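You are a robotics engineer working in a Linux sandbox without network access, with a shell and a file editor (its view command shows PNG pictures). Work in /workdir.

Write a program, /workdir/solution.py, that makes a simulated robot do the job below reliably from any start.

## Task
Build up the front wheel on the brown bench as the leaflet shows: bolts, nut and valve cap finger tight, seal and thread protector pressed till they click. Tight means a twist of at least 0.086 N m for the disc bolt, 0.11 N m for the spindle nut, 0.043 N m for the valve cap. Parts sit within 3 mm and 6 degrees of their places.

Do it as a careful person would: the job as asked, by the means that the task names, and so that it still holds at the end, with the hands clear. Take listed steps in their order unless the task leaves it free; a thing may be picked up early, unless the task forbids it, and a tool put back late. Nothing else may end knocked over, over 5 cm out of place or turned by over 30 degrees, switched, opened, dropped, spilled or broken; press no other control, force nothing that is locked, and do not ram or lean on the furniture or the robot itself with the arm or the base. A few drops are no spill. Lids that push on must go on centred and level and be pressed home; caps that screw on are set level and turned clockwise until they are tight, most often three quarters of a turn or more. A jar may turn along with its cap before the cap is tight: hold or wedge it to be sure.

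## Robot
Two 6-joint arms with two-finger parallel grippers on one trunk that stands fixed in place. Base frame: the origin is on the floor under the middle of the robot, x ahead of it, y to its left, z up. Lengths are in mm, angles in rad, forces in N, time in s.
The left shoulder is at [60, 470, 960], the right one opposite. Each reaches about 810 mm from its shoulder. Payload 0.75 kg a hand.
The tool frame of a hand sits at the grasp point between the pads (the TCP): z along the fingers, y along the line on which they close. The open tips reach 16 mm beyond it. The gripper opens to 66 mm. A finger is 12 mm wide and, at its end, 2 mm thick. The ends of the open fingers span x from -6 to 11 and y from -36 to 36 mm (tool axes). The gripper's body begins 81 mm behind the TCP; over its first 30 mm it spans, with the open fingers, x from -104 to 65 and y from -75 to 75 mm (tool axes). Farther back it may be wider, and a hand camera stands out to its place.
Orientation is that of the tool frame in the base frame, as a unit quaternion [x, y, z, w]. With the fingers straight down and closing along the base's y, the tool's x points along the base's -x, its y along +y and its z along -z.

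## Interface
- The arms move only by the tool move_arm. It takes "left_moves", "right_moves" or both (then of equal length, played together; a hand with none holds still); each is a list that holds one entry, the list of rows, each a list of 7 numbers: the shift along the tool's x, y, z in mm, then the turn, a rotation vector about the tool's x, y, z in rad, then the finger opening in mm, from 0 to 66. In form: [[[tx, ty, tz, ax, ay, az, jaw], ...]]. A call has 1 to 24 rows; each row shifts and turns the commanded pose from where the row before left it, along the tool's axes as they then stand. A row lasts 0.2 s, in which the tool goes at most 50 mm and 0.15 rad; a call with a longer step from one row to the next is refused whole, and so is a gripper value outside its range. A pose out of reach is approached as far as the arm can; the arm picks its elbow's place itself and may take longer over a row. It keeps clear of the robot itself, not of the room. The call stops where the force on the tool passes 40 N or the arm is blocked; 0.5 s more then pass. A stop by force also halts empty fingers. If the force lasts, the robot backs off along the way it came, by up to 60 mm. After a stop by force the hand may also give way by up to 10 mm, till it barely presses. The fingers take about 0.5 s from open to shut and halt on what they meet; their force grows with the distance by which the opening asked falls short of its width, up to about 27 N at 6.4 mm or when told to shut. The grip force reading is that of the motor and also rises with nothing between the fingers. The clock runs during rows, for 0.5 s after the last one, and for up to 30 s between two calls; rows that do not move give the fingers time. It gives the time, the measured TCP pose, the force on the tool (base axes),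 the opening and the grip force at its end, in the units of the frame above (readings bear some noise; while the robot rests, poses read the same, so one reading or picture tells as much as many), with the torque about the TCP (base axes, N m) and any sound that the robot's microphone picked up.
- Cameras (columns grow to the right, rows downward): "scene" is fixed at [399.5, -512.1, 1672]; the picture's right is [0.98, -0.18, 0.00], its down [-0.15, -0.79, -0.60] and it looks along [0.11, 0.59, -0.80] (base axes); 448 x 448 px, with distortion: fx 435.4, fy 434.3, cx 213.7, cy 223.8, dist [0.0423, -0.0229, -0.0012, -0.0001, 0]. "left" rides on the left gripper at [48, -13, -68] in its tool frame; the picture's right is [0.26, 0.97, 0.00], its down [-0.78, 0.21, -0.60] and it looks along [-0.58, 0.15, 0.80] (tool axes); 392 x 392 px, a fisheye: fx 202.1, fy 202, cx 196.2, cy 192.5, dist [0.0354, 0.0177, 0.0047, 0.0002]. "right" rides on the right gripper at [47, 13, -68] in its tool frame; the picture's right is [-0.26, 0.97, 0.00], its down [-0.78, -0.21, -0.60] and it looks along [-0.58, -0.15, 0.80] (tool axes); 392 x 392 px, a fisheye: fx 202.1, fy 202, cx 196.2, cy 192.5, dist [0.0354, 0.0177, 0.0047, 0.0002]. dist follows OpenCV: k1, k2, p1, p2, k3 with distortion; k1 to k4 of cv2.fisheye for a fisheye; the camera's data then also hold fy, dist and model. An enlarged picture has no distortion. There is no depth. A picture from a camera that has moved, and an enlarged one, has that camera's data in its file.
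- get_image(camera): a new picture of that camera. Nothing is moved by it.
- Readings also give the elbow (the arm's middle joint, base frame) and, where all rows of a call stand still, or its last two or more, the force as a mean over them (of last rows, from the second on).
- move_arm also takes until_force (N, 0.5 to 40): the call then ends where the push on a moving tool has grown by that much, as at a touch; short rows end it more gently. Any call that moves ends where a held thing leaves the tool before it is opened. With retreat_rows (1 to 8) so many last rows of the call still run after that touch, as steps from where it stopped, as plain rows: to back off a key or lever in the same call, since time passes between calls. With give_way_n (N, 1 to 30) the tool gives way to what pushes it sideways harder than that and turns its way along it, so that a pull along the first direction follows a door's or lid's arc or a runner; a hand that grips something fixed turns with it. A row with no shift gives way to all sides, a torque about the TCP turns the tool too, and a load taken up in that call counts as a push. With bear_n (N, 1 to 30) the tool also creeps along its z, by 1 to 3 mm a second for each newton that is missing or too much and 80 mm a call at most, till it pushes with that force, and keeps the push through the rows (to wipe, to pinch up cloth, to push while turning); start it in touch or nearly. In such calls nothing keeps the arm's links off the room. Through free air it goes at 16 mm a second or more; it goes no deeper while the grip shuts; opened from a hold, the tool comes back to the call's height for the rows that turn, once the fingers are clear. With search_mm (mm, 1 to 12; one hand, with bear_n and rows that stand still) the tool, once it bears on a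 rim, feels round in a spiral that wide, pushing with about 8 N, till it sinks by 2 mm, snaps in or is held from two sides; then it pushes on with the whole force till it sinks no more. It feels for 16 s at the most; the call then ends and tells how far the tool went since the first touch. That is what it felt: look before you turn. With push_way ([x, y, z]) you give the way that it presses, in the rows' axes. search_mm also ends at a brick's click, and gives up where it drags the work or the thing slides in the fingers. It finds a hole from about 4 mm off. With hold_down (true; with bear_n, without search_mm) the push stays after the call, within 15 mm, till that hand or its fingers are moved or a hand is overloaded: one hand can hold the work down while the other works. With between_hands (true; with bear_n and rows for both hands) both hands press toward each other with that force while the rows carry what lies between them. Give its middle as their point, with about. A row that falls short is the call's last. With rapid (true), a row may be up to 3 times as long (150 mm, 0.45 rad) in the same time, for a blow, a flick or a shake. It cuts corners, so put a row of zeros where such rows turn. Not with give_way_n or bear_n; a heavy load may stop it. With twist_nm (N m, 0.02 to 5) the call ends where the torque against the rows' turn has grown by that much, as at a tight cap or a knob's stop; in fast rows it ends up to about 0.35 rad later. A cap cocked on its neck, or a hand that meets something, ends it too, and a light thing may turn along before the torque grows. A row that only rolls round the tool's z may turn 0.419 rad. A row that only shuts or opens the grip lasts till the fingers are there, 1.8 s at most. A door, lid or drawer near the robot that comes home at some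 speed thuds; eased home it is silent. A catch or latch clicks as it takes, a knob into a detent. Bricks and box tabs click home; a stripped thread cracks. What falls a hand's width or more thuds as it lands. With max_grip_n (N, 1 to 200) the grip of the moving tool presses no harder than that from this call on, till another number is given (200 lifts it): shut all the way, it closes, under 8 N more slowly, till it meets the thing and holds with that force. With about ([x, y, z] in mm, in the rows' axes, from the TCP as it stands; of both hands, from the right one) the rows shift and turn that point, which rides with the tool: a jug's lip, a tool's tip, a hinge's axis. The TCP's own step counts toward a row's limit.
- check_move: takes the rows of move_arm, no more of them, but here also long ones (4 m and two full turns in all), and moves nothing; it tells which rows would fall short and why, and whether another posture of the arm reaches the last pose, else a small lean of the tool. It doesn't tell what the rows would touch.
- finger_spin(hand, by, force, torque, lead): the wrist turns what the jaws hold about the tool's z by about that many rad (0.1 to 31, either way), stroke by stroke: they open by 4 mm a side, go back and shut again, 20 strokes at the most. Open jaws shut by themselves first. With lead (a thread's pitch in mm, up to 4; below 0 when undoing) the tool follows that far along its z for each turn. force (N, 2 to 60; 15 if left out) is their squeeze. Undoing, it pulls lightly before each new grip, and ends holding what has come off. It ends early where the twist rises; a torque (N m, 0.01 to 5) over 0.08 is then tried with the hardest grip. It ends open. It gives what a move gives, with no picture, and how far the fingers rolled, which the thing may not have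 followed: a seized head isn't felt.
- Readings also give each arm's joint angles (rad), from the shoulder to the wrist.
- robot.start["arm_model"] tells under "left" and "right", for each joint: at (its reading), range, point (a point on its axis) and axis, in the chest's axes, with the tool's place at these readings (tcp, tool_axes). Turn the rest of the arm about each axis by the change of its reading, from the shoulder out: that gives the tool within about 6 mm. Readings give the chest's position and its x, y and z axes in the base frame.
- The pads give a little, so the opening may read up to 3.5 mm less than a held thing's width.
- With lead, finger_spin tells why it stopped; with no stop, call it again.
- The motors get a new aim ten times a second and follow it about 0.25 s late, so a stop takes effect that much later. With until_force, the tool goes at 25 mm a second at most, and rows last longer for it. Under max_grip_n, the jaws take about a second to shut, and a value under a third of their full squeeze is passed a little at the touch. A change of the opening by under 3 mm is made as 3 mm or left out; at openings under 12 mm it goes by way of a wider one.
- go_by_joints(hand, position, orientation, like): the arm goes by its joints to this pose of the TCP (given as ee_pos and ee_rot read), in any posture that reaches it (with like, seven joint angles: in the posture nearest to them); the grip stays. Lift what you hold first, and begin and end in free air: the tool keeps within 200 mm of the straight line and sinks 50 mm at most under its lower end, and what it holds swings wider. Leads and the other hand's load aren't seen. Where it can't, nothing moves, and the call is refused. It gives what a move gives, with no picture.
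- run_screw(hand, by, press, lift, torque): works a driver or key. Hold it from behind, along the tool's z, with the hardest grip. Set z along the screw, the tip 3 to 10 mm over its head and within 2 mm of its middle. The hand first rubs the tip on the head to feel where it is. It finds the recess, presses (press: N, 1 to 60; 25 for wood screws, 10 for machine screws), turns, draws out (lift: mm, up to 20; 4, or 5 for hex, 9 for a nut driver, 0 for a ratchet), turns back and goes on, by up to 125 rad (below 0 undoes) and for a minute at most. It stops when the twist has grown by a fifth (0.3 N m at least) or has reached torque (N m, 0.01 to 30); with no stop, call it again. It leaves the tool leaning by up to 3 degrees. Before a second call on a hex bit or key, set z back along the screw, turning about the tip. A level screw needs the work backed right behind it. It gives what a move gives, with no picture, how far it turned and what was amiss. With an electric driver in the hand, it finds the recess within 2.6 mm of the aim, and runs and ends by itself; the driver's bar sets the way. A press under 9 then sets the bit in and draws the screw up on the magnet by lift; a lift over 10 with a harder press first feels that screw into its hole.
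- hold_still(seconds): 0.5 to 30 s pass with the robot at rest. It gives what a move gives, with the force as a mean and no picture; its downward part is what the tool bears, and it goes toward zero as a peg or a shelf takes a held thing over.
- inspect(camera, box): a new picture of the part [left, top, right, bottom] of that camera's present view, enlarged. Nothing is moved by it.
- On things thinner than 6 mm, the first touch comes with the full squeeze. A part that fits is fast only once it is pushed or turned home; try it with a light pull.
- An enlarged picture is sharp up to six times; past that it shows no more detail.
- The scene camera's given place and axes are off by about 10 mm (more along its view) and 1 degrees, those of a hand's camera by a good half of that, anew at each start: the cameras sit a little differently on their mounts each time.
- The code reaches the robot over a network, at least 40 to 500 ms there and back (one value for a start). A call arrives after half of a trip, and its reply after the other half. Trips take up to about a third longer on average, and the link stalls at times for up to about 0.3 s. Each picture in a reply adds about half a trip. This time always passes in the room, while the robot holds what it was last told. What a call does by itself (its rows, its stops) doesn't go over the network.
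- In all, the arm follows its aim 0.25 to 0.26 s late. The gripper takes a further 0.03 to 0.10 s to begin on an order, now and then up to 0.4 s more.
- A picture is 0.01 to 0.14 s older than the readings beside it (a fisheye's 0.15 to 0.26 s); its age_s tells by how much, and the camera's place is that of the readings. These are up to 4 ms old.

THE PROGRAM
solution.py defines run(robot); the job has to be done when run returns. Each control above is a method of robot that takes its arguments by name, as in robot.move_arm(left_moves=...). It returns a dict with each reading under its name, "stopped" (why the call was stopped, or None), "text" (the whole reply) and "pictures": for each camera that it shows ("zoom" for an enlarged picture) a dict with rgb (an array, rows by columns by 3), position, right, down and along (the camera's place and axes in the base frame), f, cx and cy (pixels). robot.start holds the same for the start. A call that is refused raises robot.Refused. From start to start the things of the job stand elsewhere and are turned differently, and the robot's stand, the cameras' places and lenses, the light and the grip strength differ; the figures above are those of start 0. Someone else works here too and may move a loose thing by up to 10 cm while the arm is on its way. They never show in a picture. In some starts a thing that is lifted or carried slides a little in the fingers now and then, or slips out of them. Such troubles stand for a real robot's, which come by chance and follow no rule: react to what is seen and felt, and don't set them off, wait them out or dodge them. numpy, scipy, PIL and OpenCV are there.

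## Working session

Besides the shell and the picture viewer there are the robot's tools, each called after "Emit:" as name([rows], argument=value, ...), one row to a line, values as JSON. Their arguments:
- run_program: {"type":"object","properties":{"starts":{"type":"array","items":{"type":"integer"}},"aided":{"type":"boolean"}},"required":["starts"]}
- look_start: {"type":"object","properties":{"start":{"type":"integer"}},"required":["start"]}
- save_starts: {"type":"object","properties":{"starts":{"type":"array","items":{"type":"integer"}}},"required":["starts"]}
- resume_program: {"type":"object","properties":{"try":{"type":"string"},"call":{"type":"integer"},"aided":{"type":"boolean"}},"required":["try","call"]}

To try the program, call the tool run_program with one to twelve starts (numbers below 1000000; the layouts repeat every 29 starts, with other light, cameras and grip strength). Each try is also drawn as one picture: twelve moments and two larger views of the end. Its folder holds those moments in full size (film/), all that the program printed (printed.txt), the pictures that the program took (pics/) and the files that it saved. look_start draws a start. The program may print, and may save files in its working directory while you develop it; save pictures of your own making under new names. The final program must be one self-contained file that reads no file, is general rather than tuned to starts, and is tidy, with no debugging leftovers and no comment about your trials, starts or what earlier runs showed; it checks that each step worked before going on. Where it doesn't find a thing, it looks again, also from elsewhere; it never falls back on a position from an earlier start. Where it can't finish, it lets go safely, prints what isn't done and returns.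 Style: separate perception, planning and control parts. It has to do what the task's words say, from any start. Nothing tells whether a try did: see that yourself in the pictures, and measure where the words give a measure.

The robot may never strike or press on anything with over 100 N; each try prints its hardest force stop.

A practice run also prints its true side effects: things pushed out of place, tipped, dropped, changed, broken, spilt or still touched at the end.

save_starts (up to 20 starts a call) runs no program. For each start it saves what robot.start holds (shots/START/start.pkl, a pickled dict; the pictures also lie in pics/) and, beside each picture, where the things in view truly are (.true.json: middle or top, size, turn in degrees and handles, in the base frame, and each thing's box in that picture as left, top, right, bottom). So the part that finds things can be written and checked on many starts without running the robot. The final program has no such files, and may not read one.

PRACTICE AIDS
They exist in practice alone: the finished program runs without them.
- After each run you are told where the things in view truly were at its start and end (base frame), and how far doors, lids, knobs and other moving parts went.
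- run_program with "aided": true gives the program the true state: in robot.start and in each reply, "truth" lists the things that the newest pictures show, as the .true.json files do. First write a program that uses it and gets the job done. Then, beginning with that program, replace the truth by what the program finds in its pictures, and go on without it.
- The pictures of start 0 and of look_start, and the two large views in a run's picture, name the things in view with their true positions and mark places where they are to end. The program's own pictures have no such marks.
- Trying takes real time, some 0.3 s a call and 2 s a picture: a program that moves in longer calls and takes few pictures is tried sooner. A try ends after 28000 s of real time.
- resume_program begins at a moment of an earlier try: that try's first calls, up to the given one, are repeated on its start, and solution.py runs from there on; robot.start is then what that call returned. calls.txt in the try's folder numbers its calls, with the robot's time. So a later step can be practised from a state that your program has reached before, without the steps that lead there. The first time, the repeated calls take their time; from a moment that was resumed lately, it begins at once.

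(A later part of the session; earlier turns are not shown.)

```bash
cd /workdir; sed -n 40,52p runs/064_start115/said.txt; echo ...; sed -n 318,360p runs/064_start115/said.txt; cat dev/rig.py
```

```text
[408 457s] tamp 12 [ 3.28 -1.52 -0.81] 866.42 [-5.2  2.5  9.1]
[414 464s] tamp 15 [ 0.47 -0.54 -0.3 ] 866.12 [-9.7  4.9 14. ]
[415 467s] tamp 15 [-1.66  2.57 -4.64] 861.78 [-13.4   4.6  13.6]
[423 477s] tamp 15 [-0.84 -1.04 -2.23] 859.56 [-10.7   5.9  14.9]
[429 485s] tamp 15 [-0.74 -1.22 -0.21] 859.35 [-10.8   5.2  14.7]
[435 492s] height ball bearing 849.82 [ -0.05  -0.08 849.82] -0.00 0.98 0.74 [(850.0, 57.0)]
[436 493s] cp 3
[439 495s] wheel [-0.15  0.05  0.  ] 0.02 0.93
[447 505s] TROUBLE the dust seal isn't where it was @see<take<fetch<fetch
[458 521s] wheel [-0.25  0.02  0.  ] 0.02 0.94
[500 558s] found again dust seal [441.05 -84.31 743.9 ] False
[504 566s] wheel [ 0.02 -0.02  0.  ] 0.01 0.90
[522 585s] >> out/fit_seal/bring/fetch/fetch/take/grip stopped in row 1 (left hand): the held thing left the tool; the commanded pose i 
...
[1380 1963s]   end 11.40 [ 0.38  0.27 -0.15] -65.28 [-19.4   1.3   1.1]
[1382 1966s] grip 12.00 [-0.06  1.5   0.18]
[1383 1969s]   end 11.40 [ 0.69  0.04 -0.06] -65.53 [-21.8   3.    1.6]
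[1387 1973s] height disc bolt 854.04 [  1.09   1.29 853.44] 0.87 0.96 1.00 [(854.0, -60.0), (854.0, -107.0)]
[1391 1978s] grip 12.10 [ 1.15  1.07 -0.31]
[1392 1980s]   end 11.40 [ 0.46  0.25 -0.25] -65.32 [-22.9   2.7   0.1]
[1396 1984s] grip 12.10 [ 0.8   1.24 -0.47]
[1397 1987s]   end 11.30 [ 0.37  0.05 -0.05] -65.32 [-21.4   1.7   0.5]
[1401 1992s] grip 12.00 [ 0.53  1.31 -0.04]
[1402 1994s]   end 11.40 [ 0.79 -0.43  0.14] -65.71 [-15.5   1.5   0.5]
[1406 1999s] grip 12.00 [ 0.84  1.21 -0.63]
[1407 2001s]   end 11.40 [ 0.46  0.15 -0.35] -65.17 [-19.9   1.5  -0.2]
[1409 2004s] grip 12.00 [-0.77  1.6  -0.22]
[1410 2006s]   end 11.30 [ 0.28  0.61 -0.13] -64.92 [-20.4   1.3  -0.3]
[1414 2011s] grip 12.00 [ 0.73  1.17 -0.33]
[1415 2013s]   end 11.30 [ 0.65 -0.27 -0.36] -65.41 [-12.9   0.9   1.7]
[1417 2016s] grip 12.00 [ 0.04  1.4  -0.61]
[1418 2018s]   end 11.30 [ 0.37  0.27 -0.35] -65.14 [-19.2   0.7  -0.5]
[1422 2023s] height disc bolt 854.28 [  1.35   1.06 853.36] -6.78 0.92 1.00 [(854.0, -62.0), (854.0, -107.0)]
[1424 2025s] cp 7
[1427 2028s] wheel [0.33 1.3  0.  ] 0.06 0.87
[1460 2077s] took disc bolt 10.80
[1464 2083s] hold disc bolt 10.80 [-0.12 -0.09 -0.06  0.02 -0.1  -0.05]
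[1468 2088s] put disc bolt [-0.26 -0.77 -0.4 ]
[1475 2100s] TROUBLE no free way to the disc bolt @hover<take<fetch<fetch
[1486 2114s] wheel [-0.26 -0.58  0.  ] -0.08 0.88
[1489 2117s] wheel [-0.34 -0.58  0.  ] -0.08 0.89
[1510 2140s] took disc bolt 10.90
[1514 2145s] hold disc bolt 10.90 [-0.93 -0.48 -0.15 -0.69  1.82 -1.17]
[1518 2150s] put disc bolt [ 0.2   0.7  -0.06]
[1525 2164s] TROUBLE no free way to the disc bolt @hover<take<fetch<fetch
[1536 2178s] wheel [-0.3  -0.79  0.  ] -0.09 0.90
[1553 2210s] wheel [ 0.04 -0.13  0.  ] -0.05 0.86
[1570 2230s] took disc bolt 10.80
[1574 2236s] hold disc bolt 10.80 [-1.56 -0.16 -0.23  0.39  3.13 -0.11]
[1578 2241s] put disc bolt [ 0.17 -0.23 -0.32]
[1585 2254s] TROUBLE no free way to the disc bolt @hover<take<fetch<fetch
[1596 2268s] wheel [ 0.14 -0.12  0.  ] -0.02 0.88
[1599 2270s] wheel [ 0.15 -0.11  0.  ] -0.03 0.88
[1616 2291s] took disc bolt 10.80
[1620 2296s] hold disc bolt 10.80 [-0.11  0.08 -0.04 -0.08 -0.14 -0.01]
[1624 2301s] put disc bolt [ 0.87  0.08 -0.18]
[1631 2314s] TROUBLE no free way to the disc bolt @hover<take<fetch<fetch
"""dev harness: logs calls, pictures and fits; checkpoints"""
from core import *
import core, zlib, io, traceback
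LOG=[];KINDS={'tube':TUBE,'bearing':BEARING,'seal':SEAL,'bolt':BOLT,'collar':COLLAR,'washer':WASHER,'nut':NUT,'cap':CAP,'protector':PROTECTOR}
def start_no(): return int(''.join(ch for ch in os.getcwd().split('start')[-1].split('_')[0] if ch.isdigit()))
def where():
    f=sys._getframe(2);n=[]
    while f and f.f_code.co_name!='run': n.append(f.f_code.co_name);f=f.f_back
    return '/'.join(x for x in n[::-1] if x not in('send','command','follow','approach','<lambda>','call','logged'))
class Proxy:
    def __init__(s,robot,n=0): s._r,s.n,s.start,s.Refused,s.t=robot,n,robot.start,robot.Refused,robot.start.get('time_s',0);Proxy.me=s
    def __getattr__(s,name):
        def call(**k):
            s.n+=1;w=where()
            if s.t>float(open('/workdir/dev/tmax').read()): raise RuntimeError('time cap')
            try: r=getattr(s._r,name)(**k)
            except s.Refused as e: LOG.append(dict(kind='refused',n=s.n,t=s.t,where=w,text=str(e)));say('refused',w[-40:],str(e)[:90]);raise
            s.t=r.get('time_s',s.t);s.truth=r.get('truth');s.reply=r
            if name in('inspect','get_image'):
                d=list(r['pictures'].values())[0];LOG.append(dict(kind='pic',n=s.n,t=s.t,where=w,h=k['camera'],id=id(d['rgb']),p={**d,'rgb':cv2.imencode('.jpg',d['rgb'],[cv2.IMWRITE_JPEG_QUALITY,92])[1]},truth=s.truth,fits=[]))
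            else:
                LOG.append(dict(kind='move',n=s.n,t=s.t,where=w,name=name,args=k,r={a:b for a,b in r.items() if a not in('pictures','truth','text')}))
                if r['stopped'] or r.get('heard'): say('>>',w[-40:],str(r['stopped'])[:80],r.get('heard') or '')
            return r
        return call
def say(*a,loud=False):
    t=f'[{Proxy.me.n} {Proxy.me.t:.0f}s] '+' '.join('%.2f'%x if isinstance(x,float) else str(x) for x in a)
    open('said.txt','a').write(t+'\n')
    if loud or a[0]=='CHECKPOINT': print(t)
core.say=say
def entry(picture): return next((e for e in LOG[::-1] if e.get('id')==id(picture.rgb)),None)
_ss=core.search_shape
def _search(picture,shape,*a,**k):
    f=_ss(picture,shape,*a,**k);e=entry(picture)
    if e is None: e=dict(kind='pic',n=Proxy.me.n,t=Proxy.me.t,where='check_fingers/x',h='x',p={**picture.data,'rgb':cv2.imencode('.png',picture.rgb)[1]},fits=[]) if hasattr(Proxy,'me') else {};LOG.append(e)
    if e: e['fits'].append((shape.edges.astype(np.float32),shape.walls,shape.solids,f.from_camera,f.support,f.in_view))
    return f
core.search_shape=search_shape=_search
_fh=core.fit_held
def _held(picture,shape,tool,hold):
    f=_fh(picture,shape,tool,hold);e=entry(picture)
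    if e: e['fits'].append((shape.edges.astype(np.float32),shape.walls,shape.solids,f.from_camera,f.support,f.in_view));e.update(hold=hold)
    return f
core.fit_held=_held
_look=Eye.look
def logged(s,X,*a,**k):
    p=_look(s,X,*a,**k);entry(p).update(camera=p.camera,free=zlib.compress(np.packbits(p.free>.5).tobytes()),w=s.arm.width,tool=s.arm.tool,at=np.array(X));return p
Eye.look=logged
_read=Arm.read
def read(s,r):
    if s.side+'_ee_pos' not in r: r=s.robot.hold_still(seconds=.5)
    _read(s,r)
    if LOG and LOG[-1]['kind']=='move' and hasattr(s,'goal'): LOG[-1].update(h=s.side,tool=s.tool,goal=s.goal,q=s.joints,aim=s.linkage.joints(s.aim),lag=s.lag.copy(),push=s.push.copy())
    return r
Arm.read=read
class P(pickle.Pickler):
    def persistent_id(s,o): return 'robot' if isinstance(o,Proxy) else o.name if isinstance(o,Kind) else None
class U(pickle.Unpickler):
    def persistent_load(s,i): return getattr(Proxy,'me',None) if i=='robot' else next(k for k in vars(core).values() if isinstance(k,Kind) and k.name==i)
def checkpoint(shop,name):
    shop.left.arm.wait();P(open(f'state_{Proxy.me.n}.pkl','wb')).dump(shop);say('CHECKPOINT',name)
def state(run,n='*'): return U(open(sorted(glob.glob(f'/workdir/runs/{run}/state_{n}.pkl'),key=os.path.getmtime)[-1],'rb')).load()
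def restore(run,n): Proxy.me.n=n;return state(run,n)
def guarded(f):
    def run(robot):
        t0=time.process_time()
        try: f(Proxy(robot))
        except Exception: say(' < '.join(f'{f.name}:{f.lineno}' for f in traceback.extract_tb(sys.exc_info()[2])[:0:-1]),repr(sys.exc_info()[1]),loud=True)
        pickle.dump(LOG,open('log.pkl','wb'));say('end; cpu',round(time.process_time()-t0))
    return run
def picture_of(e):
    p=Picture({**e['p'],'rgb':cv2.imdecode(e['p']['rgb'],1)})
    if 'camera' in e: p.camera=e['camera'];p.free=np.unpackbits(np.frombuffer(zlib.decompress(e['free']),np.uint8) if isinstance(e['free'],bytes) else e['free'])[:p.free.size].reshape(p.free.shape).astype(np.float32)
    if 'between_fingers' in e['where'] or 'check_held' in e['where']: p.screens=[FINGER_FACES@pose(np.diag([1,s,1]),[0,-e['w']/2,0])@inverse(e['tool'])@e['camera'] for s in(-1,1)]
    return p
def kind_of(name): return next((k for n,k in KINDS.items() if name.endswith(n)),None)
def true_parts(st): return [Part(kind_of(t['name']),pose(rot_z((t['yaw']+90)*DEG),[*t['centre'][:2],{BOLT:746,WASHER:754}.get(kind_of(t['name']),740)])) for n,t in things(st) if kind_of(t['name'])]
def things(st):
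    from plan1 import things;return things(st%29)
def tr(name,truth=None): return [(t['centre'],t['yaw'],t['tilt'],t['foot_top_z']) for t in truth or Proxy.me.truth or [] if name in t['name']]
def scene(X,radius):
    sc=Picture(pickle.load(open(f'/workdir/shots/{start_no()%29}/start.pkl','rb'))['pictures']['scene']);X=np.array(X,float)
    hw=max(sc.scale_at(X)*radius,20);uv=np.clip(sc.pixels(X),hw,448-hw);Proxy.me.inspect(camera='scene',box=[int(v) for v in (*(uv-hw),*(uv+hw))])
def true_room(st):
    room=Room();room.wheel=pose(at=[*HUBS[st%29],865.]);hub=room.hub;parts=true_parts(st)
    for p in parts: room.note(p)
    room.posts['hub']=[(*hub[:2],50,869),(*hub[:2],6,910),(hub[0]-171.4,hub[1]-15,4,877.2)]
    return room,hub,parts
def checkpoint(shop,name):
    shop.left.arm.wait();shop.stage=name;shop.t=Proxy.me.t;P(open(f'state_{Proxy.me.n}.pkl','wb')).dump(shop);say('cp',name)
def auto(robot):
    """the workshop of the checkpoint at which this try resumes, or a new one"""
    if robot.start['time_s']<1: shop=Workshop(robot);shop.stage=None;return shop
    for f in sorted(glob.glob(f'/workdir/runs/0[4-9]*_start{start_no()}/state_*.pkl')+glob.glob(f'/workdir/runs/[1-9]*_start{start_no()}/state_*.pkl'))[::-1]:
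        shop=U(open(f,'rb')).load()
        if np.abs(shop.left.arm.posture-robot.start['left_joint angles']).max()<.01 and abs(getattr(shop,'t',0)-robot.start['time_s'])<.6:
            robot.n=int(f.split('_')[-1][:-4]);return shop
def stages(shop,steps):
    names=[None]+[n for n,_ in steps]
    for n,f in steps[names.index(shop.stage):]:
        for k in range(3):
            try: f();break
            except Lost as e:
                say('TROUBLE',n,e,loud=True)
                if k==2: raise
                shop.recover(e)
        checkpoint(shop,n)
_say=say
def say(*a,loud=False):
    if a[0]=='TROUBLE':
        a=a+('@'+'<'.join(f.name for f in traceback.extract_tb(a[1].__traceback__)[:0:-1][:4]),);say.n=getattr(say,'n',0)+1
        pickle.dump(LOG,open('log.pkl','wb'))
        if say.n>int(open('/workdir/dev/maxtrouble').read()): _say(*a,loud=True);raise RuntimeError('dev stop')
    if a[0]=='height': a=a+([(t[3][0],t[1]) for t in tr(a[1].split()[-1]) if t[3][0]>780],)
    _say(*a,loud=loud)
core.say=say
```

```bash
cd /workdir; sed -n 1,420p src/f_plan.py
```

```text
# =====================================================================================
# Planning: postures and routes that keep clear of the room
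# =====================================================================================

JOINT_LOW = np.array([-3.0, -1.7, 0.33, -2.3, 0.2, -2.9])
JOINT_HIGH = np.array([3.0, 1.19, 2.9, 2.3, 2.1, 2.9])
LEANS = np.array([10, 0, 20, 30, 40, 50]) * DEG
ROOMY = 18.0    # more clearance than this makes a grip no better
FINGER_POINTS = 132     # so many of the hand's points, the first ones, are on the fingers


@lru_cache(maxsize=64)
def hand_points(opening, lens_y=0):
    """Points on the hand's skin, in the tool's frame."""
    depths = np.array([16, 8, 0, -8, -16, -24, -32, -40, -48, -60, -73])
    back, front, inner, outer = (np.interp(depths, [-73, -48, -33, 16], sizes) for sizes in (
        [-21, -28, -22, -5], [21, 30, 25, 10.7], [0, 7, 5.5, 0], [28, 28, 24, 3]))
    points = [np.c_[x, side * (opening / 2 + y), depths]
              for x, y, side in product((back, (back + front) / 2, front), (inner, outer), (-1, 1))]
    blocks = [((-20, 20), range(-75, 76, 15), (-78, -100)),             # rail
              ((44, 66), (lens_y - 13, lens_y + 13), (-72, -95)),       # camera
              ((-38, 32), (-20, 20), (-88, -130)),                      # body
              ((-112, -85, -60), (-23, 0, 23), (-96, -140)),            # bracket
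              ((-37, 22), (-37, 0, 37), (-135, -165, -200))]            # wrist
    return np.vstack(points + [list(product(*block)) for block in blocks])


def finger_gap(tool, opening, points):
    """The least distance of these points from the two wedge-shaped fingers."""
    x, y, z = apply(inverse(tool), points).T
    back, out = 16 - z, np.abs(y) - opening / 2
    return np.max([-back, 0.94 * (-2 - 0.364 * back - x), 0.94 * (x - 8.6 - 0.37 * back),
                   0.11 * back - out, 0.95 * (out - 2 - 0.33 * back)], 0).min()


def post_points(at, radius, low, high, rings=9):
    """Points on the wall of an upright post."""
    rim = radius * level(np.arange(16) * np.pi / 8) + [at[0], at[1], 0]
    return np.vstack([rim + z * UP for z in np.linspace(low, high, rings)])


def box_gap(points, low, high):
    out = np.maximum(np.array(low) - points, points - np.array(high))
    return length(np.maximum(out, 0)) + np.minimum(out.max(-1), 0)


def post_gap(points, x, y, radius, top):
    out, over = np.hypot(points[..., 0] - x, points[..., 1] - y) - radius, points[..., 2] - top
    return np.hypot(np.maximum(out, 0), np.maximum(over, 0)) + np.minimum(np.maximum(out, over), 0)


def rack_posts(bolts):
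    """Posts that fill the rack with these bolts in it; its empty holes may be at either end."""
    first, last = max(product(bolts, bolts), key=lambda pair: length(pair[0] - pair[1]))
    rack = pose(rot_z(heading(last - first)), first)
    return [(*apply(rack, [x, y, 0])[:2], 10, BENCH + 20)
            for x, y in product(np.linspace(length(last - first) - 130, 130, 12), (-9, 9))]


def hand_pose(place, yaw, lean, point=TOE):
    """The tool's pose that brings a point of the hand to this place."""
    axes = tool_axes(yaw, lean)
    return pose(axes, np.asarray(place, float) - axes @ point)


def grip_pose(axis, toe, yaw, lean, roll=0.0):
    """The tool's pose with the pads at an upright axis and the toes at this height."""
    tool = hand_pose([axis[0], axis[1], 0], yaw, lean, PAD)
    tool = shifted(tool, (toe - apply(tool, TOE)[2]) * UP)
    return turned(tool, from_rotvec(roll * level(yaw)), apply(tool, PAD)) if roll else tool


def kept_above(tool, z):
    """The tool's pose, raised if need be till the fingers end at this height."""
    return shifted(tool, max(0, z - apply(tool, [TOE, HEEL])[:, 2].min()) * UP)


def lying_grip(part, lean):
    """The tool's pose across a lying part; the lean is the one it has once the part is upright."""
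    tool = hand_pose(apply(part.pose, 0.61 * part.kind.height * UP), heading(part.pose[:3, 2]),
                     lean - tilt_of(part.pose), PAD)
    return kept_above(tool, BENCH + 0.8)


def poses_round(tool, axis, angle, step=0.1):
    """The poses of a swing about an upright axis."""
    count = int(abs(angle) / step) + 1
    return [turned(tool, rot_z(angle * (i + 1) / count), axis) for i in range(count)]


def yaw_of(tool):
    return heading(np.cross(tool[:3, 1], UP))


def lean_of(tool):
    return np.arctan2(-tool[2, 0], -tool[2, 2])


def hold_of(tool, part):
    """The pose in the tool's frame of a part that the closing pads have set straight."""
    own = inverse(part.pose) @ tool
    axes = tool_axes((part.lying and part.kind.flats) * 30 * DEG, lean_of(own)).T
    pinched = apply(own, PAD)[2] * UP
    return pose(axes, apply(inverse(own), pinched) * [1, 0, 1] - axes @ pinched)


def bite_of(tool, kind, place):
    """How far an upright part could stand to either side before the pads would squeeze it out."""
    rim = polygon(np.array([(-9, 0, -4), (-2, 0, 16), (9, 0, 16), (16, 0, -4)]), 0.5).edges[:, :3]
    bites = []
    for side in (-0.5, 0.5):
        pad = apply(tool, rim + [0, side * kind.width, 0]) - place
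        ahead = pad[pad[:, 2] < 0.8 * kind.height] @ level(yaw_of(tool))
        bites.append(min(ahead.max(initial=-20), -ahead.min(initial=20)))
    return min(bites) + 0.1 * kind.width


def poses_between(a, b, count):
    turn = to_rotvec(a[:3, :3].T @ b[:3, :3])
    start, way = apply(a, TIP), apply(b, TIP) - apply(a, TIP)
    steps = [(a[:3, :3] @ from_rotvec(turn * t), t) for t in np.arange(1, count + 1) / count]
    return [pose(axes, start + way * t - axes @ TIP) for axes, t in steps]


class Room:
    """What the arms have to keep clear of. Loose things are lists of upright posts."""

    def __init__(self):
        self.wheel = None
        self.posts = {}

    @property
    def hub(self):
        return self.wheel[:3, 3]

    def note(self, part):
        radius = 0.55 * part.kind.width
        self.posts[part] = [(*part.place[:2], radius, part.top[2])]
        if part.lying:
            self.posts[part] = [(x, y, radius, z + radius)
                                for x, y, z in np.linspace(part.place, part.top, 9)[1::2]]

    def forget(self, place):
        """Drops the parts that were noted at this place."""
        self.posts = {thing: posts for thing, posts in self.posts.items()
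                      if not (isinstance(thing, Part) and length(thing.middle - place) < 15)}

    def small_posts(self):
        return [post for thing, posts in self.posts.items() if not isinstance(thing, str)
                for post in posts]

    def note_disc(self, disc):
        self.posts["disc"] = [(*disc[:2, 3], 110, disc[2, 3] + 110 * np.sin(tilt_of(disc)))]

    def note_wheel(self, wheel):
        self.wheel = wheel
        x, y, _ = self.hub
        self.posts["hub"] = [(x, y, 50, SPIGOT + 10), (x, y, 6, SPINDLE_TOP + 6), (x, y, 110, SPIGOT)]
        x, y, z = apply(wheel, VALVE)
        self.posts["valve"] = [(x, y, 6, z + 6)]

    def gap(self, points, ignore=()):
        """Distance from each point to the nearest obstacle."""
        gaps = [box_gap(points, (-900, -612, 0), (181, 612, 836))]
        if "bench" not in ignore:
            gaps.append(points[..., 2] - BENCH)
        if self.wheel is None:
            return np.minimum(gaps[0], box_gap(points, (250, -900, 0), (2000, 900, SPINDLE_TOP)))
        own = points - [self.hub[0], self.hub[1], 0]
        radius = length(own[..., :2])
        if "spokes" not in ignore:
            gaps.append(post_gap(own, 0, 0, 215, 838))
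        gaps += [np.hypot(radius - 246, own[..., 2] - 815) - 35,                # tyre
                 box_gap(np.abs(own), (0, 152, 0), (226, 225, 775)),            # wheel stand
                 box_gap(own, (143, -2000, 0), (900, 2000, 902)),               # shelf
                 box_gap(own, (150, -330, 0), (900, 330, 1200)),                # leaflet
                 box_gap(own, (-2000, 565, 0), (900, 2000, 2000)),              # wall
                 box_gap(own, (-340, -2000, 0), (900, -560, 765))]              # the next bench
        posts = [post for thing, posts in self.posts.items() if thing not in ignore for post in posts]
        if posts:
            gaps.append(post_gap(points[..., None, :], *np.transpose(posts)).min(-1))
        return np.min(gaps, 0)

    def is_free(self, spot):
        return self.gap(spot + 3 * UP, ["bench"]) > 35


@dataclass(order=True)
class Grasp:
    """A pose of the tool for taking a part; grasps compare by their merit."""
    merit: float = -np.inf
    tool: np.ndarray = field(default=None, compare=False)
    opening: float = 0.0


@dataclass(order=True)
class Stroke:
    """A turn of the leaning hand about an upright axis, clockwise from first to last.

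    Where the spindle leaves no room for that, it is taken between the fingers as a brace: the left
    finger rests on it while the right one bears on the part.
    """
    merit: float
    lean: float
    first: float
    last: float
    brace: np.ndarray = field(default=None, compare=False)      # the spindle, seen from the axis

    @property
    def middle(self):
        return (self.first + self.last) / 2

    @property
    def entry(self):
        """A heading with which the hand can come down holding the part."""
        return self.middle if self.brace is None else heading(-self.brace)

    def spread(self, yaw):
        """By how much the brace keeps the fingers wider than the part."""
        return 0.0 if self.brace is None else max(0.0, rot_z(-yaw) @ self.brace @ [0.11, 1, 0])

    def tools(self, axis, toe):
        """The poses from first to last; a braced finger also draws back to roll the part."""
        count = int((self.first - self.last) / 0.138) + 2
        leads = np.linspace(2, -2, count) * (self.brace is not None)
        return [grip_pose(axis + rot_z(yaw) @ [lead, self.spread(yaw) / 2, 0], toe, yaw, self.lean)
                for yaw, lead in zip(np.linspace(self.first, self.last, count), leads)]


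class Planner:
    """Finds the postures and routes of one arm."""

    def __init__(self, linkage, room):
        self.linkage, self.room = linkage, room
        self.lens_y = -14 * np.sign(linkage.shoulder[1])

    def bearing_of(self, place):
        return heading(np.asarray(place) - self.linkage.shoulder)

    def reaches(self, tool, elbow=0.0):
        """Whether the arm can take this pose with its elbow bent by at least so much."""
        q = self.linkage.joints(tool)
        return bool(np.all(q > JOINT_LOW) and np.all(q < JOINT_HIGH) and q[2] > elbow)

    def strain(self, tool):
        """Grows as the arm nears its full stretch, or the wrist is straight or wound up."""
        q = self.linkage.joints(tool)
        return (np.interp(q[2], [0.3, 0.75, 1.1], [3.2, 0.5, 0]) + 6 * max(0, 0.5 - q[4])
                + 0.4 * abs(q[3]) + 0.4 * abs(q[5]))

    def clearance(self, tool, opening, ignore=(), load=()):
        """The least distance of the hand, its load and the forearm from the room."""
        skin = apply(tool, hand_points(round(opening), self.lens_y))
        _, points, _ = self.linkage.frames(self.linkage.joints(tool))
        gaps = self.room.gap(np.vstack([skin, apply(tool, np.reshape(load, (-1, 3))),
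                                        np.linspace(points[2], points[3], 5)]), ignore)
        return min(gaps[:-5].min(), gaps[-5:].min() - 40, skin[FINGER_POINTS:, 2].min() - BENCH)

    def best_grasp(self, options, opening, ignore):
        """The best of these grips, each given with how far its lean is from the favoured one."""
        best = Grasp()
        for tool, unfavoured in options:
            if self.reaches(tool) and self.reaches(shifted(tool, 40 * UP)):
                ease = 30 - 4 * self.strain(tool) - 6 * abs(unfavoured)
                if ease + ROOMY > best.merit:
                    gap = self.clearance(tool, opening, ("bench", *ignore))
                    if gap > 6 and ease + min(gap, ROOMY) > best.merit:
                        best = Grasp(ease + min(gap, ROOMY), tool, opening)
        return best

    def grasp(self, kind, place, leans, turn=None, ignore=()):
        """The best plain grip on an upright part; turn is that of its flats."""
        bearing, toe = self.bearing_of(place), max(place[2] + kind.toe, BENCH - 1)
        yaws = bearing + np.arange(-100, 101, 10) * DEG
        if kind.flats and turn is not None:
            yaws = bearing + wrap(turn - bearing, 60 * DEG) + np.arange(-2, 3) * 60 * DEG
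        return self.best_grasp(((grip_pose(place, toe, yaw, lean), lean - leans[0])
                                for lean, yaw in product(leans, yaws)), kind.width + 12, ignore)

    def lying_grasp(self, part, leans):
        """The best grip across a lying part, with one of these leans from its axis."""
        return self.best_grasp(((lying_grip(part, lean), 0) for lean in leans),
                               LYING[part.kind].girth + 14, [part])

    def moving_grasp(self, part):
        """The best grip, across or lengthwise, with which a lying part can be laid elsewhere."""
        best, kind = Grasp(), part.kind
        for quarter, lean, short in product(range(4), np.arange(-30, 51, 10) * DEG, (0, 2, -2)):
            opening, height = (LYING[kind].girth + 9, 0.61 * kind.height)
            if quarter % 2:
                opening, height = kind.height + 10, kind.height / 2
            yaw = heading(part.pose[:3, 2]) + quarter * np.pi / 2
            place = apply(part.pose, height * UP) - short * level(yaw)
            tool = kept_above(hand_pose(place, yaw, lean, PAD), BENCH + 0.8)
            if opening < 50 and self.reaches(tool) and self.reaches(shifted(tool, 40 * UP)):
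                gap = self.clearance(tool, opening, ("bench", part))
                merit = (np.interp(gap, [-100, 3, 15], [-100, 3, 8]) - 0.5 * self.strain(tool)
                         - quarter % 2 - abs(short) / 2)
                best = max(best, Grasp(merit, tool, opening))
        return best

    def cramped_grasp(self, kind, place, ignore):
        """The best grip, rolled or shallow if need be, on a part that is hard to get at."""
        opening = (1.15 if kind.flats else 1) * kind.width + 7

        def grasp(settings):
            yaw, lean, roll, higher, shorter = settings
            toe = max(kind.toe, 2 + (opening / 2 + 2) * abs(np.sin(roll))) + 10 * higher
            tool = grip_pose(place - 10 * shorter * level(yaw), place[2] + toe, yaw, lean, roll)
            if not (self.reaches(tool) and -0.3 < lean < 1 and abs(roll) < 0.6 and higher >= 0):
                return Grasp()
            gap = self.clearance(tool, opening, ("bench", *ignore))
            return Grasp(np.interp(gap, [-100, 3, 10], [-100, 3, 6]) - 0.5 * self.strain(tool)
                         + np.interp(bite_of(tool, kind, place), [-20, 2.5, 5], [-45, 0, 2])
                         - 4 * abs(roll) - higher, tool, opening)

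        steps = np.random.default_rng(0).normal(size=(300, 5)) * np.geomspace(0.15, 0.01, 300)[:, None]
        grid = product(np.arange(0, 6.28, 0.25), np.arange(-0.1, 1, 0.2), (-0.5, -0.25, 0, 0.25, 0.5))
        found = []
        for settings in sorted(([*g, 0.1, 0] for g in grid), key=grasp)[-4:]:
            best = grasp(settings)
            for step in steps:
                other = grasp(settings + step)
                if other > best:
                    best, settings = other, settings + step
            found.append(best)
        return max(found)

    def way_out(self, grasp, count, ignore):
        """Poses, 5 mm apart, that lead up from a grip; the first keep the part between the pads."""
        path, across = [grasp.tool], grasp.tool[:3, 1]
        ways = np.vstack([UP, *(level(np.arange(8) * np.pi / 4) + z * UP for z in (3, 1, 0.15))])
        for step in range(count):
            options = unit(ways - (step < 4) * np.outer(ways @ across, across))
            tools = list(filter(self.reaches, (shifted(path[-1], 5 * way) for way in options
                                               if way[2] > 0)))
            path.append(max(tools or path[-1:], key=lambda tool: 0.4 * tool[2, 3] + min(
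                self.clearance(tool, grasp.opening, ("bench", *ignore)), 6 + step / 2)))
        return path

    def views(self, place, distance=200):
        """Merits and poses, the best first, of slanting looks at a place along the fingers."""
        views, yaws = [], self.bearing_of(place) + np.arange(-80, 81, 20) * DEG
        for yaw, lean in product(yaws, np.array([10, 25, 40, 55]) * DEG):
            tool = hand_pose(place, yaw, lean, np.array([48 - 0.2 * distance, 0, distance - 70]))
            if self.reaches(tool) and self.clearance(tool, 66) > 25:
                sight = np.linspace(place, apply(tool, LENS), 9)[2:]
                gap = self.room.gap(sight, ("bench", *self.room.posts)).min()
                views.append((min(gap, 60) / 20 - self.strain(tool) - 3 * abs(lean - 25 * DEG), tool))
        return sorted(views, key=lambda view: -view[0])

    def varied_views(self, place, count):
        """Poses, as unlike as can be, in which the camera sees the place ahead of the fingers."""
        bearing, tools = self.bearing_of(place), []
        nearest = min(length((place - self.linkage.shoulder)[:2]) - 20, 700)
        for back, side, height, yaw, lean in product((0, 60, 130), (-130, 0, 130), (955, 1020, 1090),
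                                                     range(-75, 76, 25), range(0, 61, 15)):
            tip = self.linkage.shoulder * [1, 1, 0] + rot_z(bearing) @ [nearest - back, side, height]
            tool = hand_pose(tip, bearing + yaw * DEG, lean * DEG)
            sight = unit(place - apply(tool, LENS))
            x, y, z = sight @ tool[:3, :3]
            if (sight[2] < -0.5 and -0.25 * z < x < 0.15 * z and abs(y) < 0.6 * z
                    and self.reaches(tool) and self.strain(tool) < 2
                    and self.clearance(tool, 66) > 40):
                tools.append(tool)
        joints, chosen = np.array([self.linkage.joints(tool) for tool in tools]), []
        novelty = 1 / (1 + length(joints - joints.mean(0)))
        for _ in range(min(count, len(tools))):
            chosen.append(novelty.argmax())
            novelty = length((joints[:, None] - joints[chosen]) * [4, 2, 2, 1, 2, 1]).min(1)
        return [tools[i] for i in chosen]

    def strokes(self, axis, toes, opening, angle, posts=None):
        """For each lean, the best first, a turn of up to this angle that is free at these heights."""
        found, yaws = {}, self.bearing_of(axis) + np.arange(120, -121, -3) * DEG
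        for lean in np.arange(5, 51 if posts is None else 56, 5) * DEG:
            run = []
            for yaw in yaws:
                tools = [grip_pose(axis, toe, yaw, lean) for toe in toes]
                if not (all(self.reaches(tool, 0.6) for tool in tools)
                        and (posts is None or finger_gap(tools[0], opening, posts) > 2)
                        and self.clearance(tools[0], opening, ("hub", "valve")) > 6):
                    run = []
                    continue
                run = [item for item in run if item[0] - yaw < angle + DEG]
                run.append((yaw, max(map(self.strain, tools))))
                merit = np.sqrt(run[0][0] - yaw) - 0.25 * lean - 0.12 * max(s for _, s in run)
                stroke = Stroke(merit, lean, run[0][0], yaw)
                found[lean] = max(stroke, found.get(lean, stroke))
        return sorted(found.values(), reverse=True)

    def bolt_strokes(self, axis):
        """Free strokes past the spindle, or braced ones where those would be too short."""
        hub, toes = self.room.hub, (872, 900)
        free = self.strokes(axis, toes, 22, 120 * DEG, post_points(hub, 6, SPIGOT, SPINDLE_TOP))
        line_to_bolt, braced = heading(axis - hub), []
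        if free and free[0].first - free[0].last > 38 * DEG:
            return free
        for lean in np.array([40, 45, 50, 55]) * DEG:
            yaws = [yaw for yaw in line_to_bolt + np.arange(45, -4, -3) * DEG
                    if self.reaches(grip_pose(axis, toes[0] + 8, yaw, lean), 0.55)]
            if yaws and yaws[-1] < line_to_bolt:
                strain = max(self.strain(grip_pose(axis, toes[1], yaw, lean)) for yaw in yaws)
                braced.append(Stroke(np.sqrt(yaws[0] - yaws[-1]) - 0.25 * lean - 0.12 * strain,
                                     lean, yaws[0], yaws[-1], hub - axis))
        return sorted(braced, reverse=True) or free

    def lifted(self, tool, by):
        """The pose that much higher, drawn in as far as the arm's reach demands."""
        tool = shifted(tool, by * UP)
        wrist = self.linkage.wrist(tool)
        excess = length(wrist[:2]) - np.sqrt(max(595 ** 2 - wrist[2] ** 2, 0))
        return shifted(tool, -max(excess, 0) * level(heading(wrist)))

    def swing(self, a, b, step):
        """Postures from one pose to another with every joint moving evenly."""
        qa, qb = self.linkage.joints(a), self.linkage.joints(b)
        marks = [self.linkage.tool(q) for q in np.linspace(qa, qb, 5)]
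        hops = [twist_between(*pair) for pair in zip(marks, marks[1:])]
        count = 4 * max(max(length(hop[:3]) / step, length(hop[3:]) / 0.11) for hop in hops)
```

```bash
cd /workdir; sed -n 420,560p src/f_plan.py
```

```text
        count = 4 * max(max(length(hop[:3]) / step, length(hop[3:]) / 0.11) for hop in hops)
        count = int(max(count, np.abs(qb - qa).max() / 0.15)) + 1
        return [self.linkage.tool(q) for q in np.linspace(qa, qb, count + 1)[1:]]

    def route(self, start, goal, opening, load=(), step=35):
        """Poses that lead up, across and down, no higher than it takes to keep clear."""
        def least_gap(path):
            return min(self.clearance(tool, opening, load=load) for tool in path)

        def leg(a, b):
            return poses_between(a, b, int(np.ceil(length(b[:3, 3] - a[:3, 3]) / (0.6 * step))))

        best = -np.inf, self.swing(start, goal, step)
        for height in np.arange(min(start[2, 3], goal[2, 3]), 1120, 25):
            above = [self.lifted(tool, height - tool[2, 3]) if height > tool[2, 3] + 1 else tool
                     for tool in (start, goal)]
            up, down = leg(start, above[0]), leg(goal, above[1])
            up, down = ([end] + list(takewhile(self.reaches, way))
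                        for end, way in ((start, up), (goal, down)))
            across = self.swing(up[-1], down[-1], step)
            gap = least_gap([up[-1]] + across)
            if gap > best[0] + 1:
                best = gap, up[1:] + across + down[-2::-1]
            if gap > 28:
                break
        return best[1]


def bench_cells(hub):
    """Middles of the patches into which the bench top round the wheel is parted."""
    rows = np.arange(-280, 120, 95)
    return [np.array([hub[0] + x, hub[1] + y, BENCH]) for i, x in enumerate(rows)
            for y in np.arange(-465, 500, 95)[::(-1) ** i] if np.hypot(x, y) > 270]


def disc_cells(hub):
    """Places, on the wheel and beside it, round which a fallen disc is sought."""
    return [np.array([hub[0] + x, hub[1] + y, 855 if np.hypot(x, y) < 290 else 785])
            for x, y in product((-190, -60, 70), range(-190, 461, 130))]


@dataclass
class Handover:
    """A standing part that each planner has to be able to grip with one of its leans."""
    kind: Kind
    users: list
    height: float = 0.0

    def rate(self, spot, ignore=(), least=-np.inf):
        """The merit of the poorest grip there, if it can pass the least, and the best turn."""
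        best = least, None
        for turn in np.arange(6) * 10 * DEG if self.kind.flats else [None]:
            merit = np.inf
            for planner, leans in self.users:
                if merit > best[0]:
                    grasp = planner.grasp(self.kind, spot + self.height * UP, leans, turn, ignore)
                    merit = min(merit, grasp.merit)
            best = max(best, (merit, turn), key=lambda option: option[0])
        return best


@dataclass
class Relay:
    """A lying part that the giver has to lay down such that one of the takers can stand it up."""
    kind: Kind
    hold: np.ndarray
    giver: Planner
    takers: list

    def rate(self, spot, least=-np.inf):
        """The merit of the poorer grip there, if it can pass the least, and the best turn."""
        best = least, None
        for turn in np.arange(24) * 15 * DEG:
            part = Part(self.kind, lying_pose(self.kind, spot, turn))
            merit = self.giver.best_grasp([(part.pose @ inverse(self.hold), 0)], 40, ()).merit
            if merit > best[0]:
                merit = min(merit, max(0, *(taker.lying_grasp(part, LYING[self.kind].leans).merit
                                            for taker in self.takers)))
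            best = max(best, (merit, turn), key=lambda option: option[0])
        return best


def handover_spot(room, handovers):
    """The free place on the bench that suits all these handovers best, or None."""
    best = -np.inf, None
    for x, y in product(np.arange(-295, -90, 15), np.arange(-440, -60, 15)):
        spot, merit = np.array([room.hub[0] + x, room.hub[1] + y, BENCH]), np.inf
        if room.is_free(spot):
            for handover in handovers:
                merit = min(merit, handover.rate(spot, least=best[0])[0])
            best = max(best, (merit, spot), key=lambda option: option[0])
    return best[1]


DISC_PAD = np.array([3.4, 0.0, 6.0])     # the point of the hand that holds the disc's inner ring
DISC_ROLL = 25 * DEG
DISC_WEIGHT = 6.0


def ring_grip(window, side, lean, roll):
    """One finger in the disc's middle and one in a window; the roll keeps the disc from sagging.

    Fingers that lean far are set a little ahead and higher, to clear the spoke behind them.
    """
    place, yaw = 41.2 * level(window) - DISC_THICKNESS / 2 * UP, window + side * np.pi / 2
    tool = hand_pose(place, yaw, lean, DISC_PAD)
    return shifted(turned(tool, from_rotvec(-roll * level(window + np.pi / 2)), place),
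                   max(0, lean - 35 * DEG) * (17 * level(yaw) + 8 * UP))


def rest_points(disc):
    """Points on the bars of the rest, given the pose of the disc on it."""
    bars = [*product(range(-70, 71, 4), (-54, -48, -42, 42, 48, 54)),
            *product((-6, 0, 6), range(-40, 41, 4))]
    return apply(disc, [(x, y, z) for (x, y), z in product(bars, (-4, -10))])


def disc_burden(linkage, disc, tool):
    """By how many N m the arm and the held disc ask more of the shoulder than it surely lifts."""
    q = linkage.joints(tool)
    lever = (disc[:3, 3] - linkage.shoulder) @ level(q[0]) / 1000
    return linkage.weight_torques(q)[0] + DISC_WEIGHT * lever - 12.7


def drawn_nearer(linkage, disc, relief):
    """The disc's pose so much nearer that it eases the shoulder by these N m."""
    return shifted(disc, -42 * relief * level(heading(disc[:3, 3] - linkage.shoulder)))


def disc_marks(hub, disc, goal):
    """The poses in which the disc's way bends: it goes up, level, low across the wheel and down."""
    start, end = (np.array([*at[:2], np.interp(length((at - hub)[:2]), [150, 400], [960, 925])])
                  for at in (disc[:3, 3], goal[:3, 3]))
    return [disc, pose(disc[:3, :3], start), upright(disc, start), pose(goal[:3, :3], end), goal]


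def disc_route(hub, grip, start, goal, step):
    """The tool's poses that carry the disc, a step apart where they lead across."""
    marks = [disc @ grip for disc in disc_marks(hub, start @ inverse(grip), goal @ inverse(grip))]
    route = []
    for a, b in zip(marks, marks[1:]):
```

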